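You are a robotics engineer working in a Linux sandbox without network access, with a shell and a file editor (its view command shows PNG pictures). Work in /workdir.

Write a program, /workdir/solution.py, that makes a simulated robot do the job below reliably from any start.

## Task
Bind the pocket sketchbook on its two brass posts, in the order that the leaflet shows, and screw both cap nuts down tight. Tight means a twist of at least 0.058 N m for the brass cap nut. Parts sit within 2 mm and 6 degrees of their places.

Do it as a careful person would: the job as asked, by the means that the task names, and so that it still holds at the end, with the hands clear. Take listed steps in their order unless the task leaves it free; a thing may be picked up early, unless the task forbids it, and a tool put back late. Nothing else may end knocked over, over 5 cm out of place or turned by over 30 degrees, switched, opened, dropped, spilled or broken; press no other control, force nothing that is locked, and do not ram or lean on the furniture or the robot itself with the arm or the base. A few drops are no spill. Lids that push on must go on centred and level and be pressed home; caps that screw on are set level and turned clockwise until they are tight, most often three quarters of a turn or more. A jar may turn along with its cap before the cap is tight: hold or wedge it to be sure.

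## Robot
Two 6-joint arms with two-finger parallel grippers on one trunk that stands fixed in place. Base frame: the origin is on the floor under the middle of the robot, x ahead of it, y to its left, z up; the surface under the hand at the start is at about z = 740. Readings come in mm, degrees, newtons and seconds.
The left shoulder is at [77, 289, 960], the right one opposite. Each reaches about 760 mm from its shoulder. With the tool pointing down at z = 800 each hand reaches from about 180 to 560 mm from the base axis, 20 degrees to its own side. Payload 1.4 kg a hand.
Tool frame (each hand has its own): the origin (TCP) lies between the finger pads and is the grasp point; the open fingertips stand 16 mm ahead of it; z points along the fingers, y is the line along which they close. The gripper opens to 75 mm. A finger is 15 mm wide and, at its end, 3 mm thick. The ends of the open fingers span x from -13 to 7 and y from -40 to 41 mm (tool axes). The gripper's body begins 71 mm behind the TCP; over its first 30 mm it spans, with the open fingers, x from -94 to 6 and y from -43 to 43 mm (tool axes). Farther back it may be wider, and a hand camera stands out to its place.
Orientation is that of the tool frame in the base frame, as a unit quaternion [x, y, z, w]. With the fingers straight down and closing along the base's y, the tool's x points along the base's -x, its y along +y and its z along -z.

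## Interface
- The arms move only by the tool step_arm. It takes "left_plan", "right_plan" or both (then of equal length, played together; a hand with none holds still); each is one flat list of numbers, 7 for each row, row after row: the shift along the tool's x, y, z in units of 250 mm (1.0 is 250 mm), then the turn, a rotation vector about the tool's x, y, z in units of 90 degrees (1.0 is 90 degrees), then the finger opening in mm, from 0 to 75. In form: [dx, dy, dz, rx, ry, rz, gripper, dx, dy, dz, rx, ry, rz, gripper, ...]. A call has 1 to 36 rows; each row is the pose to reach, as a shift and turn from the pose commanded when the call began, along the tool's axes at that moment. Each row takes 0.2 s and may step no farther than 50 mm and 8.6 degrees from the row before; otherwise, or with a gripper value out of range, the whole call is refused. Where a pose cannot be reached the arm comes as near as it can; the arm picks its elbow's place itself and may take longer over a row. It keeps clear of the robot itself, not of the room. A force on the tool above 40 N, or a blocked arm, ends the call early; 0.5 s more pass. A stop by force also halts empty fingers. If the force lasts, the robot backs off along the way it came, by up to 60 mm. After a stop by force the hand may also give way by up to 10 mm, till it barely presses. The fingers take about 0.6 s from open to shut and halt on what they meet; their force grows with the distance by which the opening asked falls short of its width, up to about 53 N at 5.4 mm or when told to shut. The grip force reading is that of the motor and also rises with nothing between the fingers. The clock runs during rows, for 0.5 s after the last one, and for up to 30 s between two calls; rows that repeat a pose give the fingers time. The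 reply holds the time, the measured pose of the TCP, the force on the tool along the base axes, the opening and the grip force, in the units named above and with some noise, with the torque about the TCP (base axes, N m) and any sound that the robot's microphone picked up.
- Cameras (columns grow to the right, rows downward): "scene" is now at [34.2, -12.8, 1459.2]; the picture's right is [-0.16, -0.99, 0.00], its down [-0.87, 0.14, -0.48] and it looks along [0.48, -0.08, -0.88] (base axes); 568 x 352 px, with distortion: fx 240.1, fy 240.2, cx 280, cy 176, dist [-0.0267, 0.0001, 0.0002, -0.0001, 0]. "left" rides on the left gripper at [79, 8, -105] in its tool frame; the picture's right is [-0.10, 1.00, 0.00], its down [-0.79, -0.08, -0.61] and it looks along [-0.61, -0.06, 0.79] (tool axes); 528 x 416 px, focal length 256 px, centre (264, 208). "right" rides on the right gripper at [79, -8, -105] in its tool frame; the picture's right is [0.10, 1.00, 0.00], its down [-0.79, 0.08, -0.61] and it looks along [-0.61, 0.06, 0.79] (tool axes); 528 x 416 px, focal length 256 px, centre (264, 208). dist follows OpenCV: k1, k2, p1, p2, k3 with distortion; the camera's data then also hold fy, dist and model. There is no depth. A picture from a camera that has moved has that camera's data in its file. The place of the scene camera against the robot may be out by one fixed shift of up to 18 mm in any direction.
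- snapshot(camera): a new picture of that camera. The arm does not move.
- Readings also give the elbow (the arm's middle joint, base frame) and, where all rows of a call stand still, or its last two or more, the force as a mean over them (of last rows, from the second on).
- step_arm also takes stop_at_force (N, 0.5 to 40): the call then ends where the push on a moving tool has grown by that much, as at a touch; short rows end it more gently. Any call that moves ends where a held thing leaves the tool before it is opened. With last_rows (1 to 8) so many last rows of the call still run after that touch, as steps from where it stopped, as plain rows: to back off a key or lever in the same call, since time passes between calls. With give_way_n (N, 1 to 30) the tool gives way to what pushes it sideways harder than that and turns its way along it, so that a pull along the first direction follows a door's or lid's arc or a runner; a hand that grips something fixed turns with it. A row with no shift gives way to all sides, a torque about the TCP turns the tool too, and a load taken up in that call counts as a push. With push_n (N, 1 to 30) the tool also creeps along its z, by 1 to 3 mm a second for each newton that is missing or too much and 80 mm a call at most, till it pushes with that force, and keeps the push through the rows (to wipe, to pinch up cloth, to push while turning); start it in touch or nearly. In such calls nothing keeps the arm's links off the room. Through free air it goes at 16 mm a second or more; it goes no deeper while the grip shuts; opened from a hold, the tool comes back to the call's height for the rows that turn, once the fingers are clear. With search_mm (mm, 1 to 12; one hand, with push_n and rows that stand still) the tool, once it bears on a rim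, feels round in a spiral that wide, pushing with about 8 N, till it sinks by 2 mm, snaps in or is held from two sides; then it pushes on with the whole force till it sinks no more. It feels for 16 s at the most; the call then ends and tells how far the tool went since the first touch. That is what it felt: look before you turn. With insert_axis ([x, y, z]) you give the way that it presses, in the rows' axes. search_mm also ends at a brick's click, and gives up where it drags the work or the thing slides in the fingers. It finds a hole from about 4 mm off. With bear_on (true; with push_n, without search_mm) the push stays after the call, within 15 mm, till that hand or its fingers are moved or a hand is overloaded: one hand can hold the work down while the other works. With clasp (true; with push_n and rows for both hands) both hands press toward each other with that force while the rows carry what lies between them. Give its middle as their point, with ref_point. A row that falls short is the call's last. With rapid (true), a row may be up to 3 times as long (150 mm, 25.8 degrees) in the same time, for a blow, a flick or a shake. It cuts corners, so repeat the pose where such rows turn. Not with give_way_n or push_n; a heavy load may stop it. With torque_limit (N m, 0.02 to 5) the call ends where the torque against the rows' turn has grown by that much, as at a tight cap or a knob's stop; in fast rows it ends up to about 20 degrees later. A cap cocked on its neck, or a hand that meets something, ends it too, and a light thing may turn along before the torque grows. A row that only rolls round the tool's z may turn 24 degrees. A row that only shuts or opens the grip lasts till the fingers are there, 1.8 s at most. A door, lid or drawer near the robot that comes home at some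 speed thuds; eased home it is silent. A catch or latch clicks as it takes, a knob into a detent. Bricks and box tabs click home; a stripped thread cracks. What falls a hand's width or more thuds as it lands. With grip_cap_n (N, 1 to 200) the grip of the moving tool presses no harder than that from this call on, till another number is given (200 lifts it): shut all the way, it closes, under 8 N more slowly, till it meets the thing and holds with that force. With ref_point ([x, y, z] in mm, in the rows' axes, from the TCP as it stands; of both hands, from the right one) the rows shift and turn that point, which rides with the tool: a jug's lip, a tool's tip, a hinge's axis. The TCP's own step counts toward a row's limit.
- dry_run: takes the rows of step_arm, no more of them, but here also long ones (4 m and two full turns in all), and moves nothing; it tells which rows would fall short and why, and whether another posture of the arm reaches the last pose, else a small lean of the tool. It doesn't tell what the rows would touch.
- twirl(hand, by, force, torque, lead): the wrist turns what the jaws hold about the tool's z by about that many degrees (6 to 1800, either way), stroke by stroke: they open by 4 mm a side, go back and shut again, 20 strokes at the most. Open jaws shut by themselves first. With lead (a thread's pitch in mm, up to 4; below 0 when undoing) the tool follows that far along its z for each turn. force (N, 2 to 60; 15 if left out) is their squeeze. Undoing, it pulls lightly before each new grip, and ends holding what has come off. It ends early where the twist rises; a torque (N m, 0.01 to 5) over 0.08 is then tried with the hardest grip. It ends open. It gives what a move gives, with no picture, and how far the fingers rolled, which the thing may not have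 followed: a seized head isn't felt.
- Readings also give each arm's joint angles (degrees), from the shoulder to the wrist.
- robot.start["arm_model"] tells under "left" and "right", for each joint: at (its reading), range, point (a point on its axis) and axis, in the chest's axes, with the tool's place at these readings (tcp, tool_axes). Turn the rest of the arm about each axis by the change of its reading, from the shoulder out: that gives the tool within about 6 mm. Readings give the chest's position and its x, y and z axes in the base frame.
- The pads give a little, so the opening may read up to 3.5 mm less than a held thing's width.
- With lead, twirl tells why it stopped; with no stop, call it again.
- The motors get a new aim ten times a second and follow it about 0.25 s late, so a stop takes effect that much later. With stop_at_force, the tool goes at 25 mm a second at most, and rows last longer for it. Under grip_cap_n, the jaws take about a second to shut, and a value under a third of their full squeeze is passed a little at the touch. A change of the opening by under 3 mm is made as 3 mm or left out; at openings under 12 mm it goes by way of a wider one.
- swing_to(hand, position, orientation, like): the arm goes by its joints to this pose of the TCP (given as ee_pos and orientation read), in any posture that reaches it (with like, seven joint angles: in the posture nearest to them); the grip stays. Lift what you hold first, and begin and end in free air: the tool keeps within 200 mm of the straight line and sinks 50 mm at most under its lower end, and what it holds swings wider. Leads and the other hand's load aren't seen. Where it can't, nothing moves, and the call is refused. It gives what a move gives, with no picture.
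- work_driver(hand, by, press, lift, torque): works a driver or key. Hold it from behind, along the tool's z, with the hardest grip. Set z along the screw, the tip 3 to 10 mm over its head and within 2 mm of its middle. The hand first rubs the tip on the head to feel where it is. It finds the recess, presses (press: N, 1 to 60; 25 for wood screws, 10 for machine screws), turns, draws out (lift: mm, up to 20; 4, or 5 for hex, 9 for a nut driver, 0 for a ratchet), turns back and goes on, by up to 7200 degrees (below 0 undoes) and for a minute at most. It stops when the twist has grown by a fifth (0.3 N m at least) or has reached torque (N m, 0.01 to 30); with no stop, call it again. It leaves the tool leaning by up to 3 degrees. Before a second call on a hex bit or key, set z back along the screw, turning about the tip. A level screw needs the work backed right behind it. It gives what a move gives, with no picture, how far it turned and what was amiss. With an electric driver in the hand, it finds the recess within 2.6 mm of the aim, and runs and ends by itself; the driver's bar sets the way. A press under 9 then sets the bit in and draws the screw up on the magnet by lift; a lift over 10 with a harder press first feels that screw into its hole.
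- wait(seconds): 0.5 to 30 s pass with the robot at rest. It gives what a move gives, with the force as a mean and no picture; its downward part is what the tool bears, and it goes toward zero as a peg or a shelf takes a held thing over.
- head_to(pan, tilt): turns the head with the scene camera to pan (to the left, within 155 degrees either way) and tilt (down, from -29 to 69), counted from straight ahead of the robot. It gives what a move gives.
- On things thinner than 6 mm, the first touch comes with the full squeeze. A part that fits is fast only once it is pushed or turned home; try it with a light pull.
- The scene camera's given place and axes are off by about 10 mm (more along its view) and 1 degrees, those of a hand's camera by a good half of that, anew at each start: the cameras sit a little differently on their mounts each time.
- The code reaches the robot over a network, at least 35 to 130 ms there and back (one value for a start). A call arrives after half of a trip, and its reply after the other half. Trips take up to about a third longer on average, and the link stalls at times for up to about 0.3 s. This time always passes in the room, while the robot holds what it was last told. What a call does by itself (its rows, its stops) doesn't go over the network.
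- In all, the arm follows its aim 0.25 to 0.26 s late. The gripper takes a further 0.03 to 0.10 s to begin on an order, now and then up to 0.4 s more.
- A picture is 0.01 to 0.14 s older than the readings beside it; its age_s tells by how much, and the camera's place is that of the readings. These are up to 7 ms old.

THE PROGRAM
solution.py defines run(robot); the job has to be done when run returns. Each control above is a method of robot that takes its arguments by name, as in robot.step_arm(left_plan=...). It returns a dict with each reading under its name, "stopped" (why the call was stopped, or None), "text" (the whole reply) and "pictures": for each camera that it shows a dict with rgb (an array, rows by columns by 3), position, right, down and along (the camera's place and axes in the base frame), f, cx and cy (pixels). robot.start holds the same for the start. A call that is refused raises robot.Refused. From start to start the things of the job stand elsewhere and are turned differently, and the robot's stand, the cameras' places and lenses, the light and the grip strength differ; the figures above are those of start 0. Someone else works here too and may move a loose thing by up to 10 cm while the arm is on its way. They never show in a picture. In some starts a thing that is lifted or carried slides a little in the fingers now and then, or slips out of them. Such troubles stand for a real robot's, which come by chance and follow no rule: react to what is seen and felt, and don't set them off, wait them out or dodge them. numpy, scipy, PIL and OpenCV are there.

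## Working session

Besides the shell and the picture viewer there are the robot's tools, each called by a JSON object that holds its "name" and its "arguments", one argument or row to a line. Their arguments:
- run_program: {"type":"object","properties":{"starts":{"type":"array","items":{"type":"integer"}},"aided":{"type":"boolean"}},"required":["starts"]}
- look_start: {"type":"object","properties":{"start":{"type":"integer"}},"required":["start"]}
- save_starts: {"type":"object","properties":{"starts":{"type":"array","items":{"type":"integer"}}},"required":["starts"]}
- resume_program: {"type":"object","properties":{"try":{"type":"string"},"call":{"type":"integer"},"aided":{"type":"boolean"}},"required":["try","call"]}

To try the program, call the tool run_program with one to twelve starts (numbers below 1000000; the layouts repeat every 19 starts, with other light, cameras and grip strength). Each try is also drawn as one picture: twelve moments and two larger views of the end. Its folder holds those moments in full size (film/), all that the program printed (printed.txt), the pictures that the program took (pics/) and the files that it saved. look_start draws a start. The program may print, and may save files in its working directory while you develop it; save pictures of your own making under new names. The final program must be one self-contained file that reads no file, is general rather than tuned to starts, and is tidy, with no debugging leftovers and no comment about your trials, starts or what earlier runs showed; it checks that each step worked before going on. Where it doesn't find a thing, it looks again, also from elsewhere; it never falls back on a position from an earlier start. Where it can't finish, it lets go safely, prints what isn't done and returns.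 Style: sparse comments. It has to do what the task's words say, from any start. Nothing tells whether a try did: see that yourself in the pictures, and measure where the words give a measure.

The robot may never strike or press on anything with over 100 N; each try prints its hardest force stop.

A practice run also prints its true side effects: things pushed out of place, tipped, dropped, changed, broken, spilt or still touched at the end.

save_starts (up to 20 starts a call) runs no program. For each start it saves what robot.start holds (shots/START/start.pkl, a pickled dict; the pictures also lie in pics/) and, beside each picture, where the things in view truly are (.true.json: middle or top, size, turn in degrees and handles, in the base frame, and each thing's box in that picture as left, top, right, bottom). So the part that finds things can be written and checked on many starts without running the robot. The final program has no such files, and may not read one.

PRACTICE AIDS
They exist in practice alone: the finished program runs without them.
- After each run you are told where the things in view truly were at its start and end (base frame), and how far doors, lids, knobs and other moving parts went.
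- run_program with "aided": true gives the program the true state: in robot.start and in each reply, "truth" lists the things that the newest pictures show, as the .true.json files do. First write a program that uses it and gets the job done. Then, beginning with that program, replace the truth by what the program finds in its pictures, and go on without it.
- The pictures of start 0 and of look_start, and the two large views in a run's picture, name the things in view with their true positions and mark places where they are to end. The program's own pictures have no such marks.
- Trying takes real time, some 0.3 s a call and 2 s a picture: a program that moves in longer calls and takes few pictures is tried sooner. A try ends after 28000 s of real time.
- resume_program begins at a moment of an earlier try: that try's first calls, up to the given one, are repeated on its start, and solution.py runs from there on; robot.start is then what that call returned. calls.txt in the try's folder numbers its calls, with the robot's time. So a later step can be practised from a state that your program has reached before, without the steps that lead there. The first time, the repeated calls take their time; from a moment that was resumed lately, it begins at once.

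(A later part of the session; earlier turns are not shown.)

{"name": "run_program", "arguments": {
  "starts": [0],
  "aided": true
}}

```text
start 0: the program ran to its end; ended at 73 s after 74 calls; force stops 0; side effects: none; picture: runs/004_start0/film.png
truly, at the start (base frame, mm): sketchbook back middle [506.0, -27.0, 762.0], turned 121.0 degrees; black page block middle [481.0, -415.0, 759.0], turned 0.0 degrees; orange divider middle [495.0, 270.0, 756.0], turned 2.0 degrees; kraft page block middle [487.0, 354.0, 759.0], turned 2.0 degrees; pink divider middle [486.0, -330.0, 756.0], turned 0.0 degrees; white page block middle [484.0, -245.0, 759.0], turned 180.0 degrees; painted cover middle [494.0, 185.0, 757.0], turned 2.0 degrees; brass cap nut middle [300.0, 167.0, 748.0], turned -88.0 degrees; brass cap nut middle [372.0, -216.0, 752.0], turned -91.0 degrees; cover board middle [461.0, 269.0, 747.0], turned -88.0 degrees; pages board middle [452.0, -330.0, 747.0], turned -90.0 degrees
truly, at the end (base frame, mm): sketchbook back middle [506.0, -27.0, 762.0], turned 121.0 degrees; black page block middle [481.0, -415.0, 759.0], turned 0.0 degrees; orange divider middle [495.0, 270.0, 756.0], turned 2.0 degrees; kraft page block middle [487.0, 354.0, 759.0], turned 2.0 degrees; pink divider middle [486.0, -330.0, 756.0], turned 0.0 degrees; white page block middle [484.0, -245.0, 759.0], turned 180.0 degrees; painted cover middle [494.0, 185.0, 757.0], turned 2.0 degrees; brass cap nut middle [300.0, 167.0, 748.0], turned -88.0 degrees; brass cap nut middle [372.0, -216.0, 752.0], turned -91.0 degrees; pages board middle [452.0, -330.0, 747.0], turned -90.0 degrees; cover board middle [461.0, 269.0, 747.0], turned -88.0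 degrees; binding leaflet middle [763.0, -42.0, 873.0], turned -84.0 degrees
 75.1 0.0 None
right go [ 466. -330.  840.] err [0.7 0.1 0.8] [0.3 0.2 0.2] F [1.9, -1.1, -1.2] open 75.1 0.0 None
snap 16 right pink divider 840
right go [ 466. -330.  795.] err [ 1.9 -0.9  6.7] [ 0.  -0.6 -0.1] F [0.4, -0.8, -0.2] open 75.1 0.0 None
snap 17 right pink divider 795
right go [ 466. -330.  840.] err [-2.8  0.3 -7.1] [ 0.1  0.1 -0.1] F [-0.5, -0.5, 0.0] open 75.1 0.1 None
right go [ 464. -245.  840.] err [1.3 0.1 4.9] [ 0.  -0.3  0. ] F [-2.5, -0.3, 0.9] open 75.1 0.1 None
snap 18 right white page block 840
right go [ 464. -245.  795.] err [ 0.2 -0.6  1.3] [ 0.  -0.2 -0.1] F [0.7, 0.2, 0.6] open 75.1 0.0 None
snap 19 right white page block 795
right go [ 464. -245.  840.] err [-3.1 -0.4 -7.9] [-0.1  1.   0. ] F [-0.8, 0.5, -0.7] open 75.1 0.1 None
right go [ 400 -216  840] err [ 2.8 -0.2  2.6] [0.  0.1 0. ] F [2.6, 0.2, 0.6] open 75.1 0.0 None
snap 20 right nut 840
right go [ 400 -216  785] err [2.4 0.8 3.7] [ 0.  -0.9  0. ] F [1.3, -0.8, 1.1] open 75.1 0.0 None
snap 21 right nut 785
right go [ 400 -216  870] err [-2.9 -0.7 -6.1] [-0.5  1.  -0.1] F [-0.5, 0.3, -0.8] open 75.1 0.0 None
right go [506. -27. 880.] err [-19.7 -47.7   1.2] [ 1.6 -3.1  0.3] F [-8.2, -4.3, -1.1] open 75.1 0.1 None
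snap 22 right back 0
right go [506. -27. 880.] err [-24.9 -47.7  -6.7] [  1.7  -1.2 -56.3] F [0.1, 1.2, -0.6] open 75.1 0.0 None
snap 23 right back 60
right go [506. -27. 880.] err [-17.2 -43.7  -0.5] [   5.6   -0.7 -113.6] F [0.1, -0.1, -0.8] open 75.1 0.1 None
snap 24 right back 121
right go [516.3 -44.1 840. ] err [-32.9 -28.   30.6] [   3.6   -0.4 -105.9] F [7.7, 2.5, 0.0] open 75.1 0.1 None
snap 25 right back 121 840
right go [516.3 -44.1 810. ] err [-25.6 -23.   54.7] [  5.4  -1.  -94.8] F [6.2, 2.7, -0.9] open 75.1 0.1 None
snap 26 right back 121 810
right go [516.3 -44.1 790. ] err [-21.6 -10.7  -2.8] [-1.8  4.   0.3] F [7.3, 5.2, -1.9] open 75.1 0.0 None
snap 27 right back 121 790
right go [516.3 -44.1 850. ] err [ 8.9  7.6 -8.9] [ 1.9 -2.8  0.2] F [-3.1, -2.8, -0.5] open 75.1 0.0 None
right go [542.1 -87.  850. ] err [-14.8  50.   -4.7] [ -2.3  -4.8 117.9] F [-0.2, -0.4, 0.1] open 75.1 0.0 None
right go [542.1 -87.  810. ] err [-19.4  46.2  32.2] [ -2.   -3.8 114.1] F [1.4, 1.1, -1.0] open 75.1 0.1 None
snap 28 right post
right go [512.1 -87.  800. ] err [-13.3  -7.7   0.4] [-1.9  3.   0.1] F [2.3, 2.1, -0.3] open 75.1 0.0 None
snap 29 right post
right go [ 400 -200  900] err [-1.7 -0.5 -2.4] [-0.1 -0.3 -0.3] F [2.0, 0.9, -1.4] open 75.1 0.1 None
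```

```bash
cd /workdir; cat runs/004_start0/printed.txt | grep -v snap | cut -c1-200; cat runs/004_start0/calls.txt | tail -32 | tr '\n' ';'; ls runs/004_start0
```

```text
right go [ 330 -330  950] err [-1.4 -0.5  1.2] [-0.3  0.  -0.1] F [-3.9, 0.7, -0.5] open 75.1 0.1 None
left go [314.7 114.8 954.9] err [0. 0. 0.] [0. 0. 0.] F [0.2, 0.3, -0.2] open 75.1 0.1 None
left go [314.7 114.8 954.9] err [0.1 0.1 0. ] [0. 0. 0.] F [-0.6, -0.3, -0.2] open 55.1 0.0 None
left go [314.8 114.9 954.9] err [0. 0. 0.] [0. 0. 0.] F [0.2, -0.1, -0.1] open 30.0 0.1 None
left go [314.8 114.9 954.9] err [0.1 0.1 0. ] [0. 0. 0.] F [0.4, -0.5, -0.2] open 15.2 0.0 None
left go [314.9 115.  954.9] err [0. 0. 0.] [0. 0. 0.] F [0.4, -0.4, 0.4] open 0.0 41.3 None
left go [314.9 115.  954.9] err [0. 0. 0.] [0. 0. 0.] F [-0.4, 0.8, -0.1] open 74.7 0.0 None
left go [474. 185. 840.] err [-0.2 -0.3  1.6] [ 0.2 -0.7  0.1] F [-3.5, 0.9, -0.7] open 74.7 0.0 None
left go [474. 185. 795.] err [-1.1 -0.9  0.3] [-0.1  0.5 -0.3] F [-8.3, 3.2, 1.9] open 74.7 0.0 None
left go [474. 185. 840.] err [-1.3  0.3 -7.6] [ 0.   1.  -0.1] F [-0.4, 0.2, -1.4] open 74.7 0.0 None
left go [475. 270. 840.] err [0.  0.1 3.5] [-0.1 -0.5  0.5] F [3.2, 0.2, -0.9] open 74.7 0.1 None
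left go [475. 270. 795.] err [1.9 0.9 5. ] [-0.1 -0.7  0.1] F [-5.2, 0.5, 0.6] open 74.7 0.1 None
left go [475. 270. 840.] err [-2.1 -0.2 -7.4] [ 0.   0.6 -0.2] F [0.2, 0.4, -0.9] open 74.7 0.1 None
left go [467. 354. 840.] err [ 1.7 -0.4  0. ] [0.1 0.1 0.2] F [1.3, 0.1, -0.1] open 74.7 0.1 None
left go [467. 354. 795.] err [ 1.6 -0.3  7.7] [ 0.1 -0.5  0.1] F [0.2, 0.1, 0.9] open 74.7 0.0 None
left go [467. 354. 840.] err [-2.5 -0.3 -7.7] [ 0.1  0.5 -0.1] F [-1.0, -0.1, -0.3] open 74.7 0.1 None
left go [330 167 840] err [1.3 1.3 2.8] [-0.2  0.1 -0.5] F [2.0, -0.8, -0.5] open 74.7 0.1 None
left go [330 167 785] err [1.  0.  3.5] [-0.3 -0.7  0.3] F [-0.1, -0.3, 0.3] open 74.7 0.0 None
left go [330 167 850] err [-1.2  0.5 -5. ] [0.5 0.5 0.1] F [4.3, -2.0, -1.7] open 74.7 0.0 None
left go [400 200 800] err [ 2.5 -4.2  4.5] [-0.5 -0.4 -0.4] F [0.5, -0.3, 0.0] open 74.7 0.0 None
left go [330 300 900] err [-2.5  1.2 -0.7] [0.6 0.  0.1] F [-2.0, 0.3, -0.7] open 74.7 0.1 None
right go [ 461. -415.  840.] err [1.1 1.5 0. ] [-0.5  0.  -0.1] F [-4.1, 0.4, -0.2] open 75.1 0.1 None
right go [ 461. -415.  795.] err [0.6 0.  1.3] [ 0.2  0.  -0.1] F [0.3, -0.1, 1.0] open 75.1 0.1 None
right go [ 461. -415.  840.] err [-1.6  1.4 -7.4] [0.6 0.5 0.3] F [-2.2, 0.9, -1.0] open 75.1 0.0 None
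right go [ 466. -330.  840.] err [0.7 0.1 0.8] [0.3 0.2 0.2] F [1.9, -1.1, -1.2] open 75.1 0.0 None
right go [ 466. -330.  795.] err [ 1.9 -0.9  6.7] [ 0.  -0.6 -0.1] F [0.4, -0.8, -0.2] open 75.1 0.0 None
right go [ 466. -330.  840.] err [-2.8  0.3 -7.1] [ 0.1  0.1 -0.1] F [-0.5, -0.5, 0.0] open 75.1 0.1 None
right go [ 464. -245.  840.] err [1.3 0.1 4.9] [ 0.  -0.3  0. ] F [-2.5, -0.3, 0.9] open 75.1 0.1 None
right go [ 464. -245.  795.] err [ 0.2 -0.6  1.3] [ 0.  -0.2 -0.1] F [0.7, 0.2, 0.6] open 75.1 0.0 None
right go [ 464. -245.  840.] err [-3.1 -0.4 -7.9] [-0.1  1.   0. ] F [-0.8, 0.5, -0.7] open 75.1 0.1 None
right go [ 400 -216  840] err [ 2.8 -0.2  2.6] [0.  0.1 0. ] F [2.6, 0.2, 0.6] open 75.1 0.0 None
right go [ 400 -216  785] err [2.4 0.8 3.7] [ 0.  -0.9  0. ] F [1.3, -0.8, 1.1] open 75.1 0.0 None
right go [ 400 -216  870] err [-2.9 -0.7 -6.1] [-0.5  1.  -0.1] F [-0.5, 0.3, -0.8] open 75.1 0.0 None
right go [506. -27. 880.] err [-19.7 -47.7   1.2] [ 1.6 -3.1  0.3] F [-8.2, -4.3, -1.1] open 75.1 0.1 None
right go [506. -27. 880.] err [-24.9 -47.7  -6.7] [  1.7  -1.2 -56.3] F [0.1, 1.2, -0.6] open 75.1 0.0 None
right go [506. -27. 880.] err [-17.2 -43.7  -0.5] [   5.6   -0.7 -113.6] F [0.1, -0.1, -0.8] open 75.1 0.1 None
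right go [516.3 -44.1 840. ] err [-32.9 -28.   30.6] [   3.6   -0.4 -105.9] F [7.7, 2.5, 0.0] open 75.1 0.1 None
right go [516.3 -44.1 810. ] err [-25.6 -23.   54.7] [  5.4  -1.  -94.8] F [6.2, 2.7, -0.9] open 75.1 0.1 None
right go [516.3 -44.1 790. ] err [-21.6 -10.7  -2.8] [-1.8  4.   0.3] F [7.3, 5.2, -1.9] open 75.1 0.0 None
right go [516.3 -44.1 850. ] err [ 8.9  7.6 -8.9] [ 1.9 -2.8  0.2] F [-3.1, -2.8, -0.5] open 75.1 0.0 None
right go [542.1 -87.  850. ] err [-14.8  50.   -4.7] [ -2.3  -4.8 117.9] F [-0.2, -0.4, 0.1] open 75.1 0.0 None
right go [542.1 -87.  810. ] err [-19.4  46.2  32.2] [ -2.   -3.8 114.1] F [1.4, 1.1, -1.0] open 75.1 0.1 None
right go [512.1 -87.  800. ] err [-13.3  -7.7   0.4] [-1.9  3.   0.1] F [2.3, 2.1, -0.3] open 75.1 0.0 None
right go [ 400 -200  900] err [-1.7 -0.5 -2.4] [-0.1 -0.3 -0.3] F [2.0, 0.9, -1.4] open 75.1 0.1 None
43 45.0 s step_arm;44 45.1 s snapshot;45 46.3 s step_arm;46 47.7 s step_arm;47 47.8 s snapshot;48 49.1 s step_arm;49 49.2 s snapshot;50 50.4 s step_arm;51 51.8 s step_arm;52 51.9 s snapshot;53 53.2 s step_arm;54 53.3 s snapshot;55 54.7 s step_arm;56 56.5 s step_arm;57 56.6 s snapshot;58 57.5 s step_arm;59 57.6 s snapshot;60 58.4 s step_arm;61 58.5 s snapshot;62 59.5 s step_arm;63 59.6 s snapshot;64 60.9 s step_arm;65 61.0 s snapshot;66 64.2 s step_arm;67 64.3 s snapshot;68 65.6 s step_arm;69 66.4 s step_arm;70 67.2 s step_arm;71 67.3 s snapshot;72 71.2 s step_arm;73 71.3 s snapshot;74 73.3 s step_arm;calls.txt
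film
film.png
log.pkl
pics
printed.txt
solution.py
```

View /workdir/runs/004_start0/film.png

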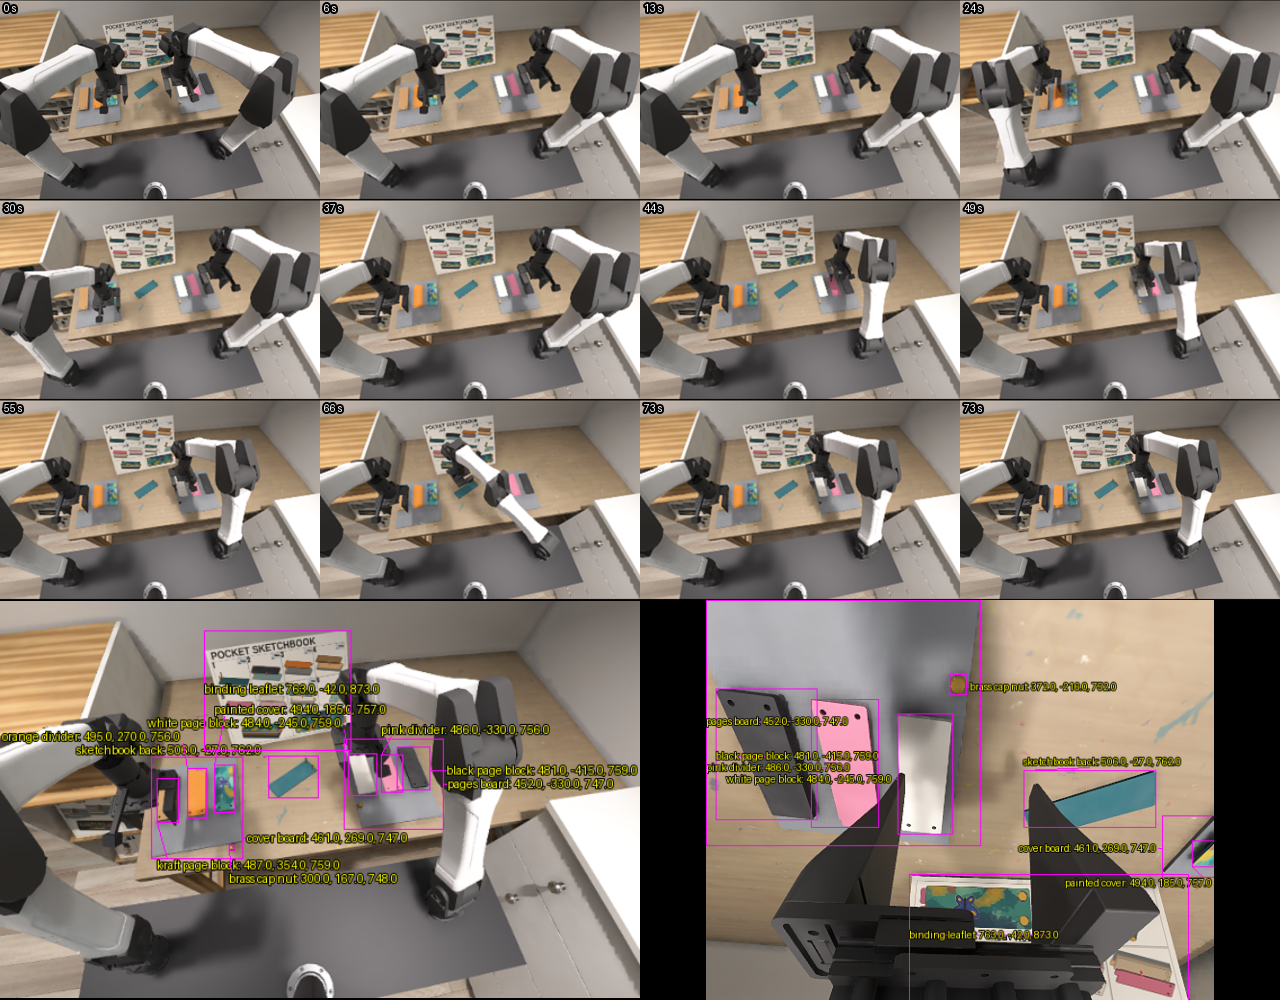

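```bash
cd /workdir; cat > dev/mont.py <<'E'
import pickle,sys,numpy as np,cv2
def mont(ims,cols,scale=1,labels=None,out='tmp/a.png'):
    ims=[cv2.resize(i,None,fx=scale,fy=scale,interpolation=cv2.INTER_CUBIC if scale>1 else cv2.INTER_AREA) if scale!=1 else i.copy() for i in ims]
    h=max(i.shape[0] for i in ims); w=max(i.shape[1] for i in ims)
    rows=(len(ims)+cols-1)//cols
    W=np.zeros((rows*h,cols*w,3),np.uint8)
    for k,i in enumerate(ims):
        i=np.ascontiguousarray(i)
        if labels: cv2.putText(i,str(labels[k]),(3,14),0,0.5,(255,255,0),1,cv2.LINE_AA)
        W[k//cols*h:k//cols*h+i.shape[0],k%cols*w:k%cols*w+i.shape[1]]=i
    cv2.imwrite('/workdir/'+out,W[...,::-1])
if __name__=='__main__':
    L=pickle.load(open(sys.argv[1],'rb'))
    idx=[int(a) for a in sys.argv[4:]]
    mont([L[i]['pic']['rgb'] for i in idx],int(sys.argv[2]),float(sys.argv[3]),[f"{i} {L[i]['tag']}" for i in idx])
E
python3 dev/mont.py runs/004_start0/log.pkl 3 1 0 2 4 6 8 10 12 13 21
```

```text
(no output)
```

View /workdir/tmp/a.png

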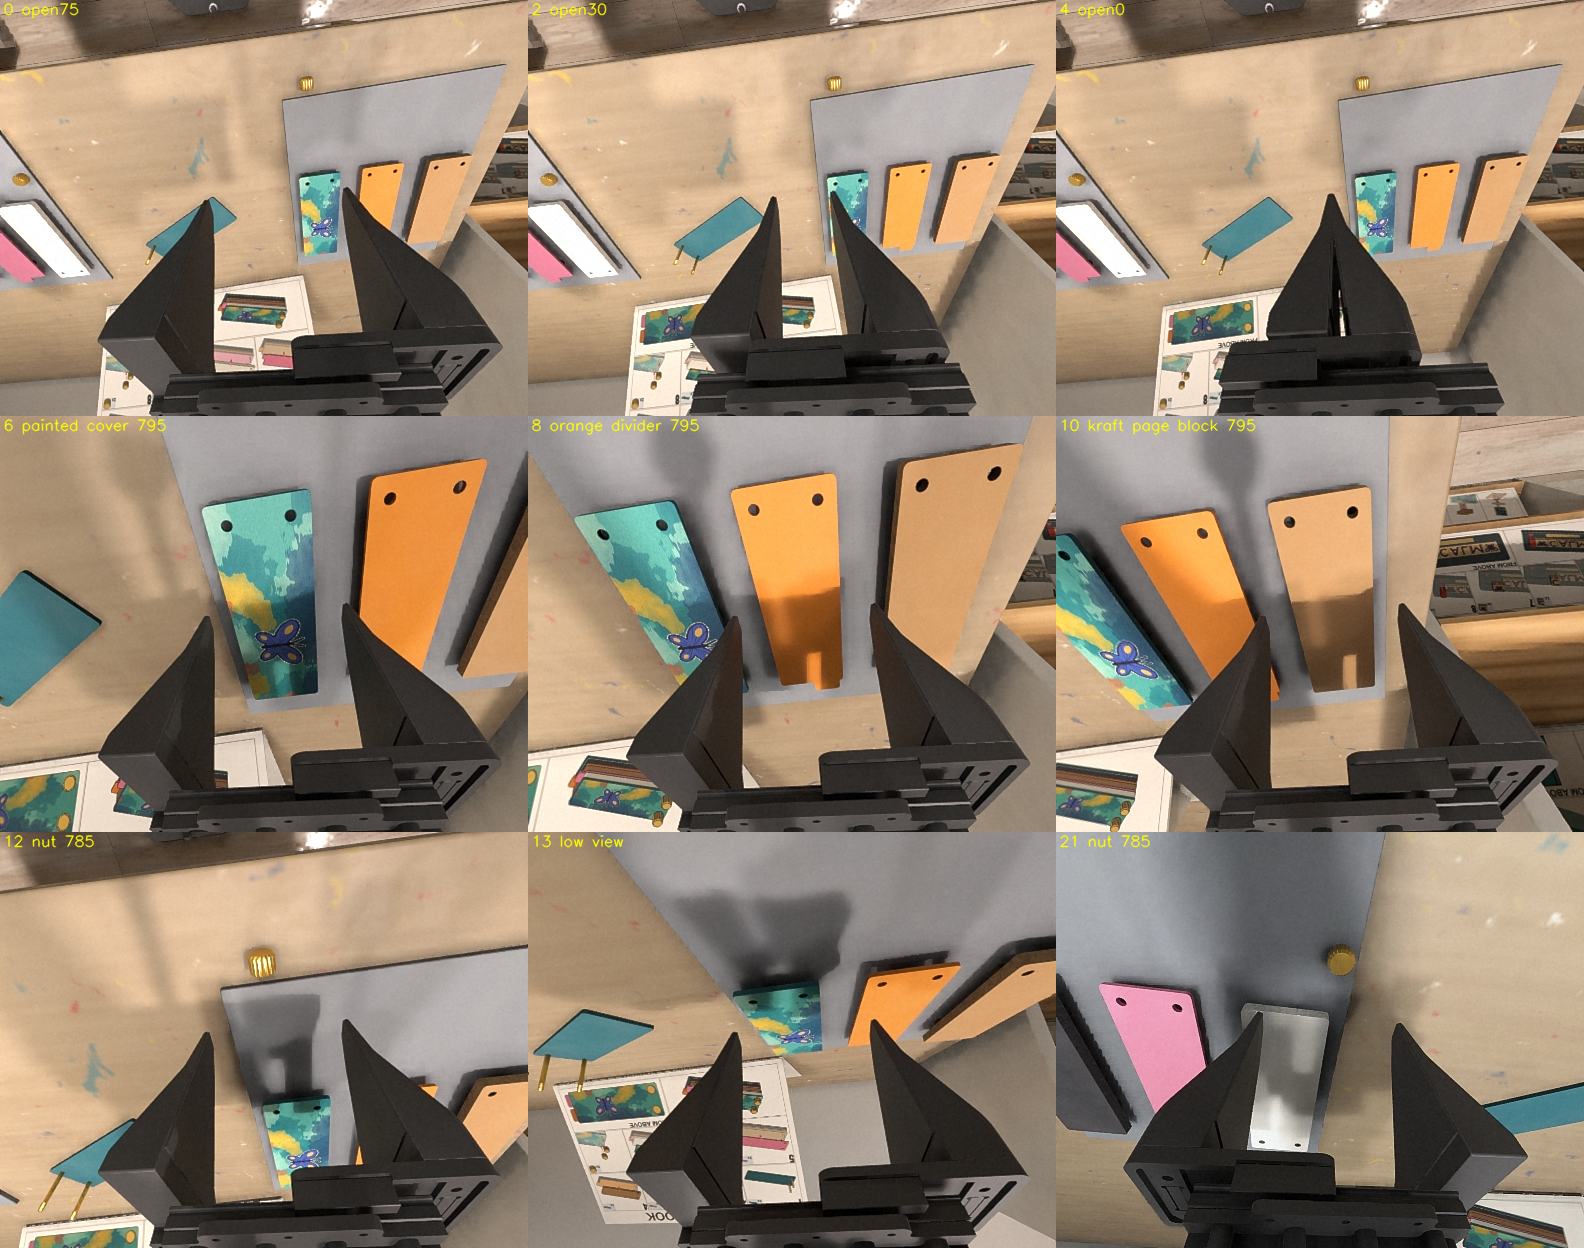

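```bash
cd /workdir; python3 dev/mont.py runs/004_start0/log.pkl 3 1 15 17 19 27 28 29; cp tmp/a.png tmp/b.png; python3 - <<'E'
import sys; sys.path.insert(0,'dev')
from mont import *
L=pickle.load(open('runs/004_start0/log.pkl','rb'))
def c(i,x,y,w=100): return L[i]['pic']['rgb'][y:y+w,x:x+w]
mont([c(8,200,40,120),c(10,205,50,120),c(12,200,70,120),c(21,230,70,120),c(13,0,160,120),c(12,20,280,120)],3,4.4)
E
```

```text
(no output)
```

View /workdir/tmp/b.png

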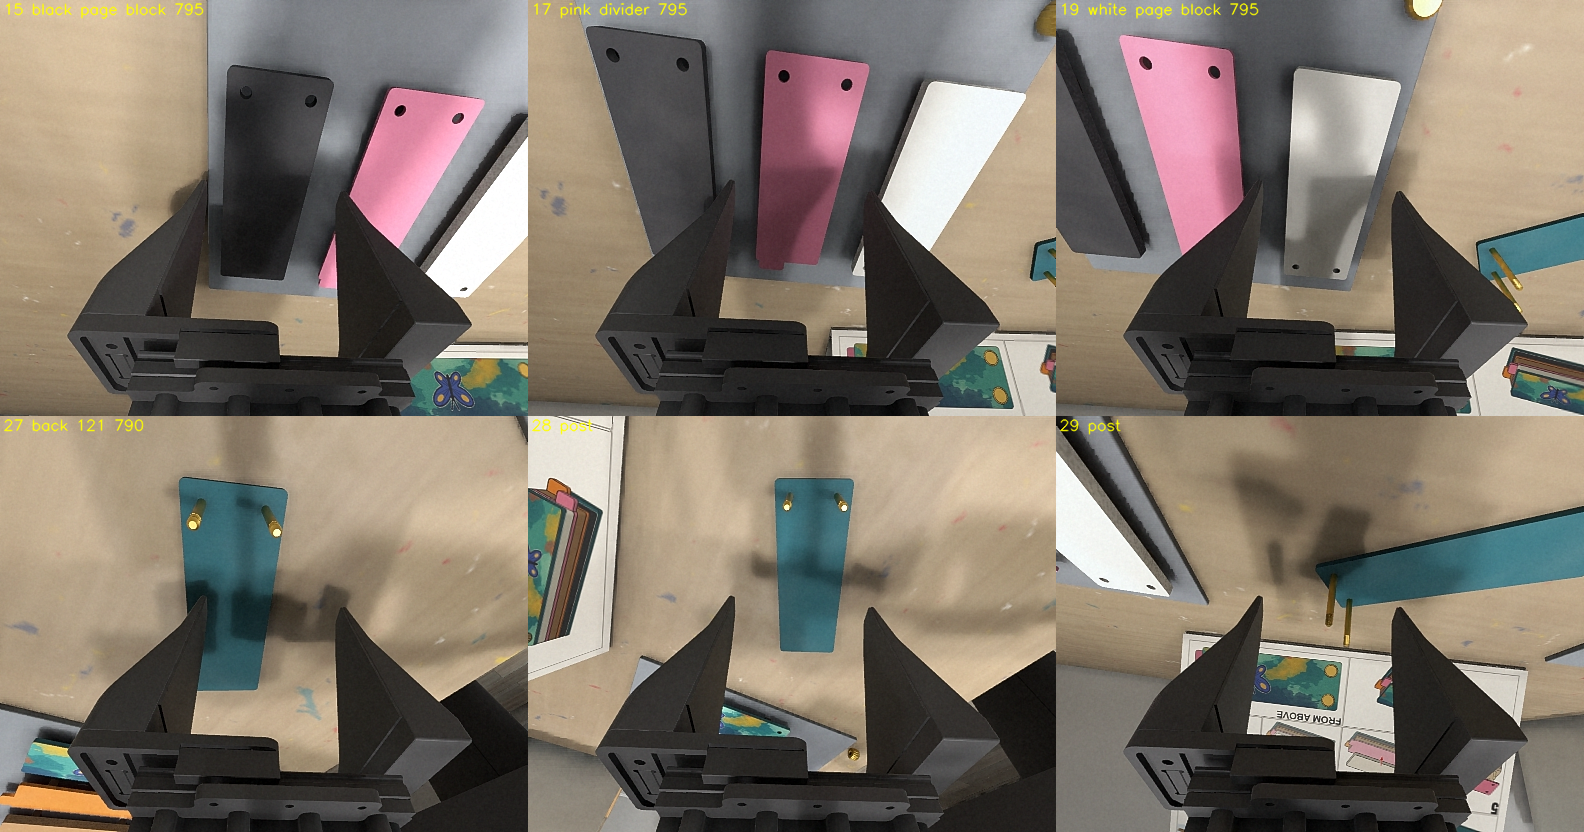

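View /workdir/tmp/a.png

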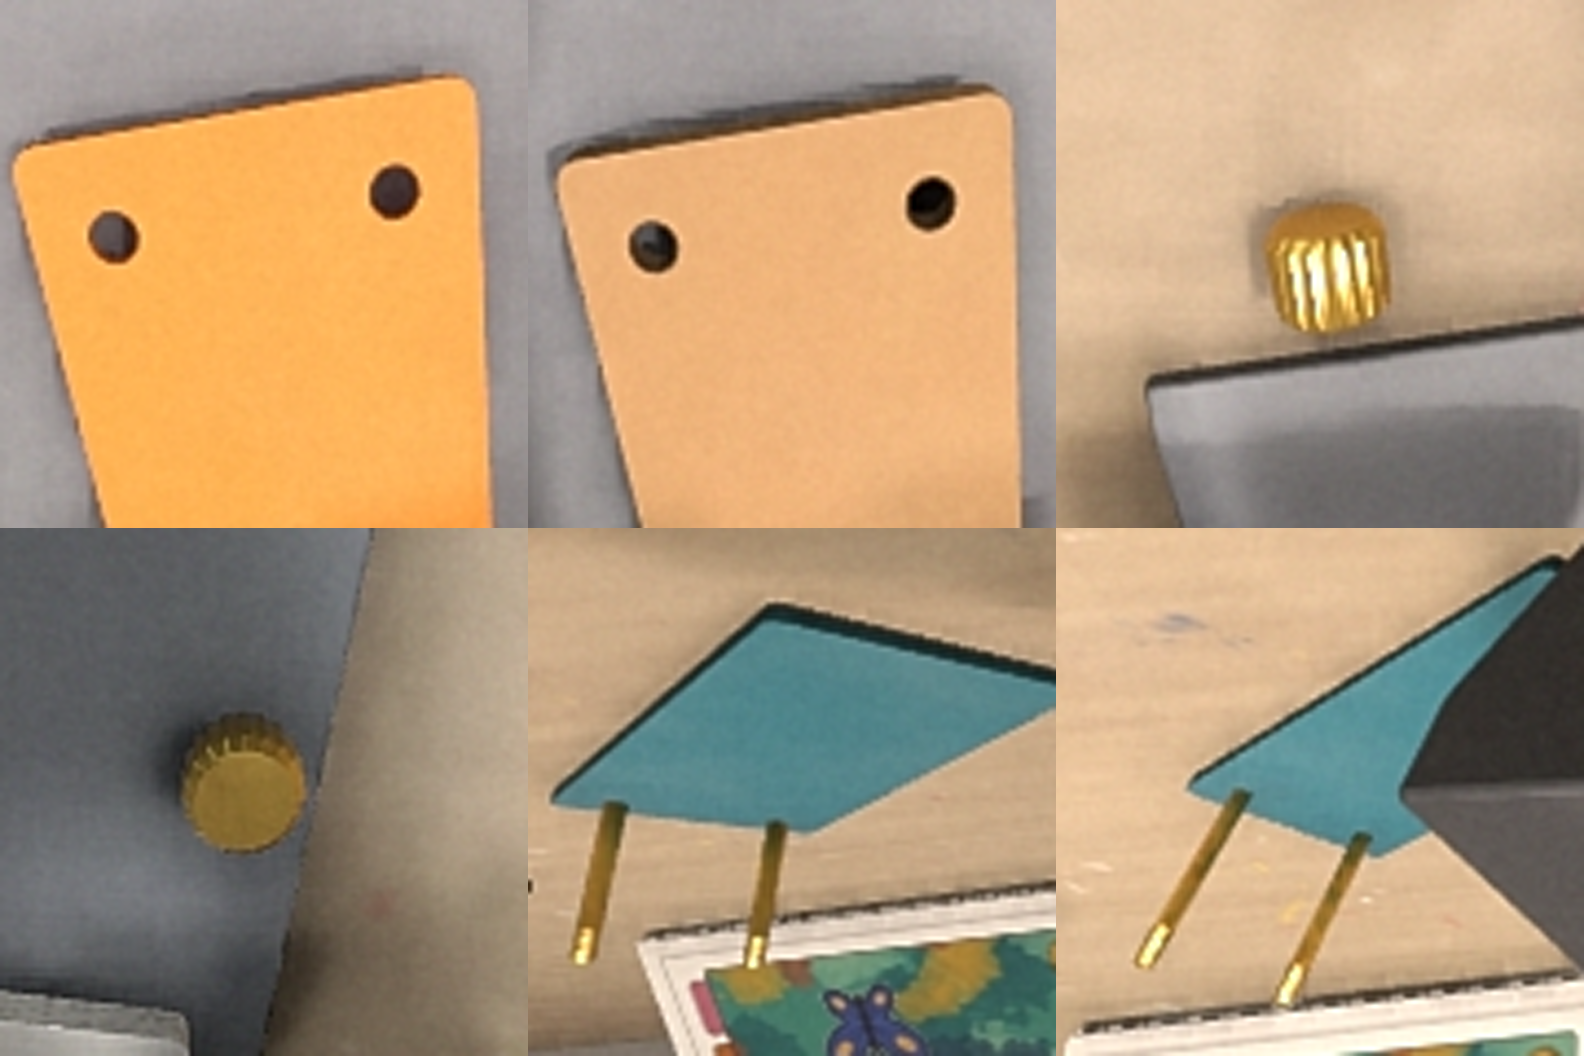

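```bash
cd /workdir; python3 - <<'E'
import sys; sys.path.insert(0,'dev')
from mont import *
L=pickle.load(open('runs/004_start0/log.pkl','rb'))
def c(i,x,y,w=100): return L[i]['pic']['rgb'][y:y+w,x:x+w]
mont([c(27,170,60,64),c(27,235,65,64),c(29,255,155,80),c(19,410,240,80),c(28,310,320,36).repeat(2,0).repeat(2,1),c(15,215,60,64)],3,6.5)
E
cat > dev/kin.py <<'E'
import numpy as np,pickle
from scipy.spatial.transform import Rotation as Rot
DOWN=Rot.from_quat([0,1,0,0])
class Kin:
    def __init__(s,m,chest):
        k=[0,1,3,4,5,6]
        s.at=np.array(m['at'])[k]; s.rng=np.array(m['range'])[k]; s.pt=np.array(m['point'])[k]+chest; s.ax=np.array(m['axis'])[k]
        s.ax/=np.linalg.norm(s.ax,axis=1)[:,None]
        s.tcp=np.array(m['tcp'])+chest; s.R=Rot.from_matrix(np.array(m['tool_axes']).T)
    def fk(s,q):
        R=np.eye(3); t=np.zeros(3); A=[];P=[]
        for i in range(6):
            A.append(R@s.ax[i]); P.append(R@s.pt[i]+t)
            Ri=Rot.from_rotvec(s.ax[i]*np.radians(q[i]-s.at[i])).as_matrix()
            t=t+R@(s.pt[i]-Ri@s.pt[i]); R=R@Ri
        p=R@s.tcp+t
        A=np.array(A);P=np.array(P)
        J=np.vstack([np.cross(A,p-P).T,A.T*200])
        return p,Rot.from_matrix(R)*s.R,J
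    def ik(s,p,R,q=None):
        q=np.array([0,40,80,60,90,0.]) if q is None else q.copy()
        for it in range(60):
            p0,R0,J=s.fk(q)
            e=np.r_[p-p0,200*(R*R0.inv()).as_rotvec()]
            if np.linalg.norm(e)<0.05: break
            dq=np.degrees(np.linalg.solve(J.T@J+100*np.eye(6),J.T@e))
            q=np.clip(q+dq*min(1,20/np.abs(dq).max()),s.rng[:,0],s.rng[:,1])
        return q,np.linalg.norm(e)
if __name__=='__main__':
    st=pickle.load(open('shots/0/start.pkl','rb'))
    K=Kin(st['arm_model']['right'],np.array(st['chest position']))
    for pitch in (0,10,20,30):
      for z in (750,780,810,850,900):
        out=[]
        for r in range(100,700,10):
            q,e=K.ik(np.array([60+r,-300,z]),Rot.from_euler('y',-pitch,degrees=True)*DOWN)
            if e<1: out.append((r,q))
        print(pitch,z,out[0][0],out[-1][0],np.round(out[-1][1]),np.round(out[0][1]))
E
python3 dev/kin.py
```

```text
0 750 100 490 [ 0. 83. 22. 75. 90.  0.] [  0.   6. 165.   9.  90.   0.]
0 780 100 490 [ 0. 83. 14. 83. 90.  0.] [  0.  -6. 163.  23.  90.   0.]
0 810 100 480 [ 0. 73. 28. 79. 90.  0.] [  0. -15. 159.  35.  90.   0.]
0 850 100 470 [ 0. 67. 30. 83. 90.  0.] [  0. -23. 153.  50.  90.   0.]
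0 900 100 450 [ 0. 59. 35. 86. 90.  0.] [  0. -28. 144.  64.  90.   0.]
10 750 100 530 [ 0. 80. 27. 63. 90.  0.] [  0.  -6. 174.   1.  90.   0.]
10 780 100 530 [ 0. 80. 20. 70. 90.  0.] [  0. -20. 171.  20.  90.   0.]
10 810 100 520 [ 0. 71. 31. 68. 90.  0.] [  0. -30. 166.  34.  90.   0.]
10 850 100 510 [ 0. 66. 32. 72. 90.  0.] [  0. -37. 158.  49.  90.   0.]
10 900 100 500 [ 0. 66. 19. 84. 90.  0.] [  0. -40. 148.  62.  90.   0.]
20 750 140 570 [ 0. 78. 32. 51. 90.  0.] [  0.  -4. 175. -11.  90.   0.]
20 780 120 570 [ 0. 77. 27. 56. 90.  0.] [  0. -29. 175.  14.  90.   0.]
20 810 100 570 [ 0. 80. 14. 66. 90.  0.] [  0. -49. 172.  37.  90.   0.]
20 850 100 560 [ 0. 74. 17. 69. 90.  0.] [  0. -53. 163.  50.  90.   0.]
20 900 100 540 [ 0. 62. 28. 70. 90.  0.] [  0. -53. 152.  62.  90.   0.]
30 750 190 610 [ 0. 78. 34. 38. 90.  0.] [  0.   4. 174. -28.  90.   0.]
30 780 170 610 [ 0. 76. 31. 43. 90.  0.] [  0. -19. 175.  -6.  90.   0.]
30 810 130 610 [ 0. 76. 24. 50. 90.  0.] [  0. -54. 175.  29.  90.   0.]
30 850 100 600 [ 0. 69. 28. 52. 90.  0.] [  0. -72. 167.  55.  90.   0.]
30 900 100 590 [ 0. 71. 14. 65. 90.  0.] [  0. -68. 155.  62.  90.   0.]
```

View /workdir/tmp/a.png

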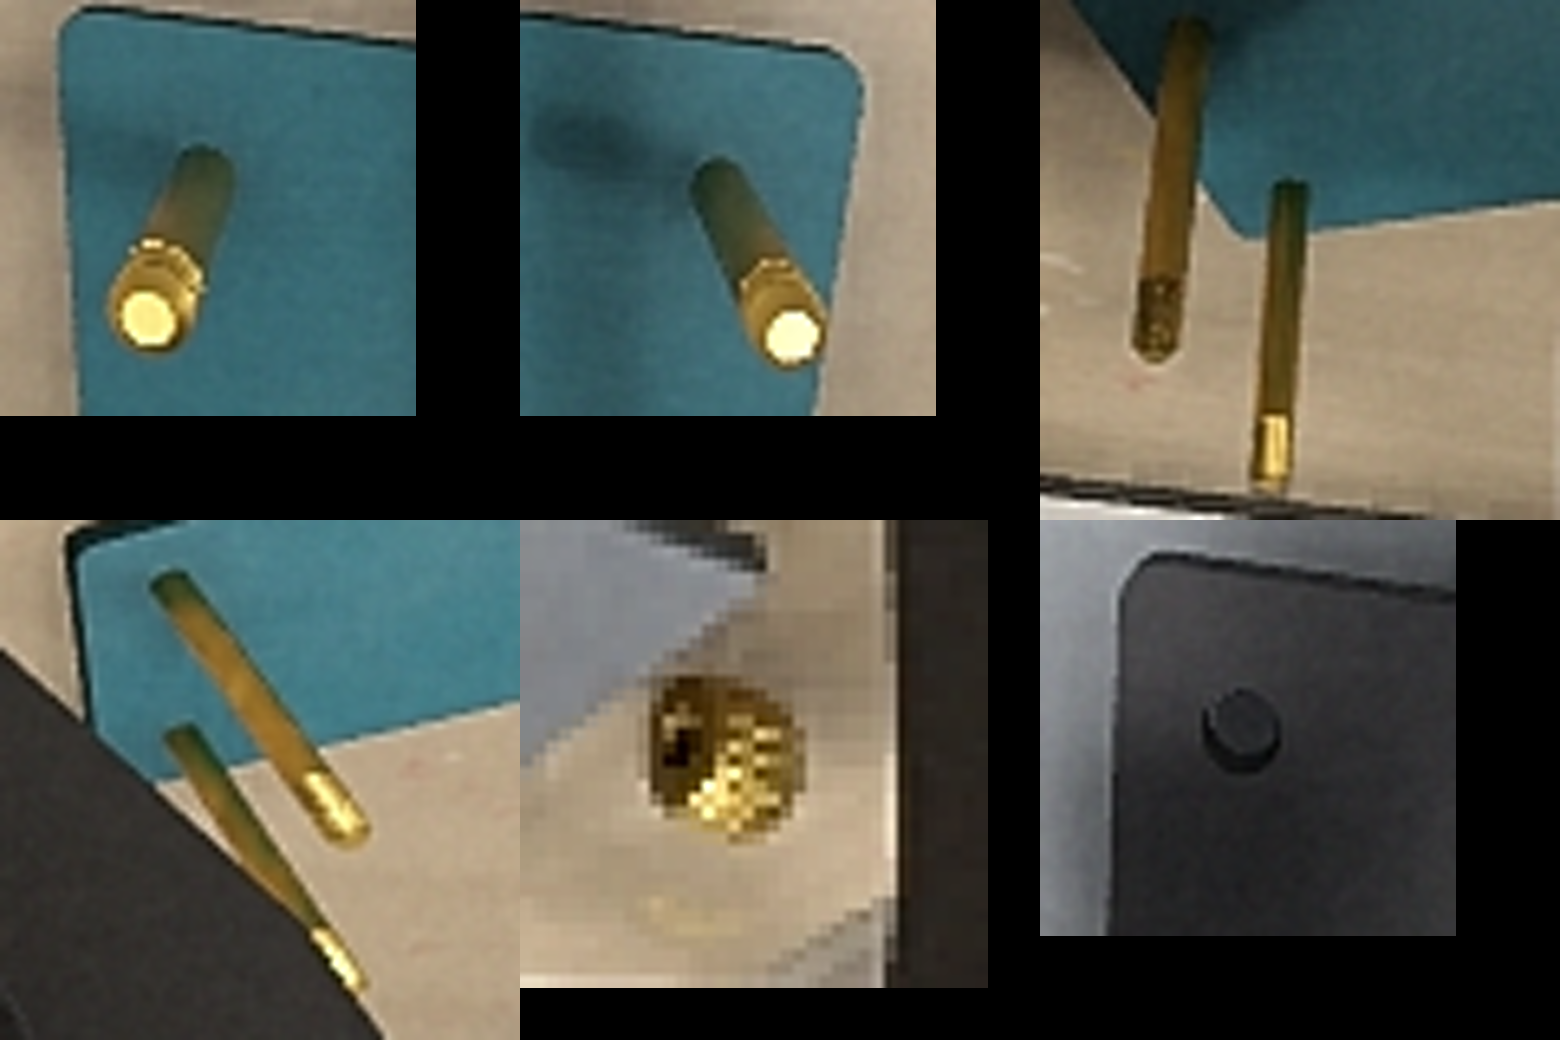

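```bash
cd /workdir; cat > dev/cal0.py <<'E'
import sys; sys.path.insert(0,'/workdir/dev')
import numpy as np,cv2,pickle
from scipy.spatial.transform import Rotation as Rot
from mont import mont
def T(R,t):
    M=np.eye(4); M[:3,:3]=R; M[:3,3]=t; return M
def camT(p):
    R=Rot.from_matrix(np.array([p['right'],p['down'],p['along']]).T).as_matrix()
    return T(R,p['position'])
def ap(M,X): return X@M[:3,:3].T+M[:3,3]
def proj(p,X): return X[:,:2]/X[:,2:]*p['f']+[p['cx']-.5,p['cy']-.5]
def rect(L,W,r=4,st=3):
    xs=np.arange(-L/2+r,L/2-r+.1,st); ys=np.arange(-W/2+r,W/2-r+.1,st/2)
    P=[(x,s*W/2,0,0,s,0) for s in(-1,1) for x in xs]+[(s*L/2,y,0,s,0,0) for s in(-1,1) for y in ys]
    P=np.array(P,float); return P[:,:3],P[:,3:]
def samp(img,uv):
    uv=uv.astype(np.float32); return cv2.remap(img,uv[...,0],uv[...,1],cv2.INTER_CUBIC,borderMode=cv2.BORDER_REPLICATE)
def normals(p,M,X,N):
    uv=proj(p,ap(M,X)); t=proj(p,ap(M,X+0.1*np.cross([0,0,1],N)))-uv; o=proj(p,ap(M,X+.1*N))-uv
    n=t[:,::-1]*[1,-1]; n/=np.linalg.norm(n,axis=1)[:,None]; n*=np.sign((n*o).sum(1))[:,None]
    return uv,n
def fit(p,M,X,N,Ls=(20,14,10,6,4,3,2,2)):
    img=p['rgb'].astype(np.float32)
    for L in Ls:
        uv,n=normals(p,M,X,N)
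        s=np.arange(-L-1,L+1.01,.25)
        P=samp(img,uv[:,None]+s[None,:,None]*n[:,None])
        g=np.linalg.norm(P[:,4:]-P[:,:-4],axis=2); ss=s[2:-2]
        pk=np.zeros_like(g,bool); pk[:,1:-1]=(g[:,1:-1]>=g[:,:-2])&(g[:,1:-1]>=g[:,2:])&(g[:,1:-1]>np.maximum(7,.35*g.max(1,keepdims=True)))
        ok=pk.any(1); k=pk.argmax(1); k=np.clip(k,1,g.shape[1]-2); i=np.arange(len(k))
        a,b,c=g[i,k-1],g[i,k],g[i,k+1]
        d=ss[k]+.25*np.clip(.5*(a-c)/(a-2*b+c-1e-6),-1,1)
        tgt=uv+d[:,None]*n
        ok&=(uv[:,0]>3)&(uv[:,1]>3)&(uv[:,0]<524)&(uv[:,1]<412)
        for it in range(6):
            r=((tgt-proj(p,ap(M,X)))*n).sum(1)
            J=np.zeros((len(X),6)); u0=proj(p,ap(M,X))
            for j in range(6):
                e=np.zeros(6); e[j]=1e-3
                J[:,j]=((proj(p,ap(M@T(Rot.from_rotvec(e[3:]/57.3).as_matrix(),e[:3]),X))-u0)*n).sum(1)/1e-3
            w=ok/(1+(r/(L/6))**2)**2
            e=np.linalg.solve(J.T@(J*w[:,None])+np.eye(6)*.05*L,J.T@(w*r))
            M=M@T(Rot.from_rotvec(e[3:]/57.3).as_matrix(),e[:3])
    return M,ok&(abs(r)<.6),r
def coarse(p,M,X,N):
    img=cv2.GaussianBlur(p['rgb'].astype(np.float32),(0,0),2)
    gx=cv2.Sobel(img,-1,1,0)/8; gy=cv2.Sobel(img,-1,0,1)/8
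    best=(-1,None)
    for a in np.arange(-9,9.1,.75):
      for b in np.arange(-9,9.1,.75):
        for c in (-4,-2,0,2,4):
            M2=T(Rot.from_rotvec([a,b,c],degrees=True).as_matrix(),[0,0,0])@M
            uv,n=normals(p,M2,X[::3],N[::3]); u=np.clip(uv.round().astype(int),0,[527,415])
            s=np.minimum(np.linalg.norm(gx[u[:,1],u[:,0]]*n[:,:1]+gy[u[:,1],u[:,0]]*n[:,1:],axis=1),10).mean()
            if s>best[0]: best=(s,M2)
    return best[1]
if __name__=='__main__':
    L=pickle.load(open('runs/004_start0/log.pkl','rb'))
    TR={t['name']:t for l in L for t in l['truth']}
    ims=[];rs=[]
    for i,n in [(5,'painted cover'),(6,'painted cover'),(7,'orange divider'),(8,'orange divider'),(9,'kraft page block'),(10,'kraft page block'),(15,'black page block'),(16,'pink divider'),(17,'pink divider'),(18,'white page block'),(19,'white page block'),(28,'sketchbook back'),(27,'sketchbook back')]:
        t=TR[n]; p=L[i]['pic']; c=np.array(t['centre'],float); c[2]=t['foot_top_z'][1] if 'back' not in n else 744
        Ln,W=t['size'][:2]; R=Rot.from_euler('z',t['yaw'],degrees=True).as_matrix()
        if 'div' in n: Ln=157; c-=R[:,0]*5.5
        X,N=rect(Ln,W); Wd=T(R,c); C=camT(p)
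        M=coarse(p,np.linalg.inv(C)@Wd,X,N)
        M,ok,r=fit(p,M,X,N,(6,4,4,3,2,2,2))
        Ct=Wd@np.linalg.inv(M)
        print(i,n,ok.mean().round(2),r[ok].std().round(2),'cam dpos',(Ct[:3,3]-C[:3,3]).round(1),'drot',Rot.from_matrix(Ct[:3,:3]@C[:3,:3].T).as_rotvec(degrees=True).round(1))
        gx,gy=np.meshgrid(np.arange(-90,100,.25),np.arange(-35,35,.25))
        G=np.stack([gx.ravel(),-gy.ravel(),0*gx.ravel()],1)
        im=samp(p['rgb'],proj(p,ap(M,G)).reshape(*gx.shape,2)); ims.append(im); rs.append((n,Ln,im,M))
    pickle.dump(rs,open('tmp/rs.pkl','wb'))
    mont([ims[k] for k in (1,3,5,6,8,10,11,12)],2)
E
python3 dev/cal0.py
```

```text
5 painted cover 0.86 0.17 cam dpos [-6.8 -6.5 -2. ] drot [ 1.7  0.3 -0.7]
6 painted cover 0.93 0.17 cam dpos [-6.5 -5.4 -1.6] drot [ 1.6  0.4 -0.7]
7 orange divider 0.89 0.18 cam dpos [-6.9 -2.5 -1.9] drot [ 0.2  0.6 -0.8]
8 orange divider 0.9 0.16 cam dpos [-7.  -6.8 -1.4] drot [ 1.4  0.4 -0.7]
9 kraft page block 0.94 0.17 cam dpos [-6.1 -7.1 -0.7] drot [ 0.8  0.9 -0.7]
10 kraft page block 0.83 0.23 cam dpos [-2. -8.  1.] drot [ 0.9  1.7 -0.8]
15 black page block 0.87 0.2 cam dpos [ 1.3 -2.8  2.9] drot [-0.5  1.7  1.5]
16 pink divider 0.89 0.19 cam dpos [ 0.1 -6.8  2. ] drot [-0.4  1.4  1.3]
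17 pink divider 0.91 0.18 cam dpos [-0.3 -5.9  2.4] drot [-0.4  1.4  1.3]
18 white page block 0.99 0.17 cam dpos [ 0.3 -6.9  1.5] drot [-0.9  0.9  1.3]
19 white page block 0.94 0.17 cam dpos [-0.1 -4.8  2.6] drot [-1.4  1.1  1.4]
28 sketchbook back 0.9 0.19 cam dpos [8.9 4.4 2.2] drot [-2.8  0.1  1.2]
27 sketchbook back 0.83 0.19 cam dpos [13.2  6.   1.9] drot [-3.2  0.6  1.3]
```

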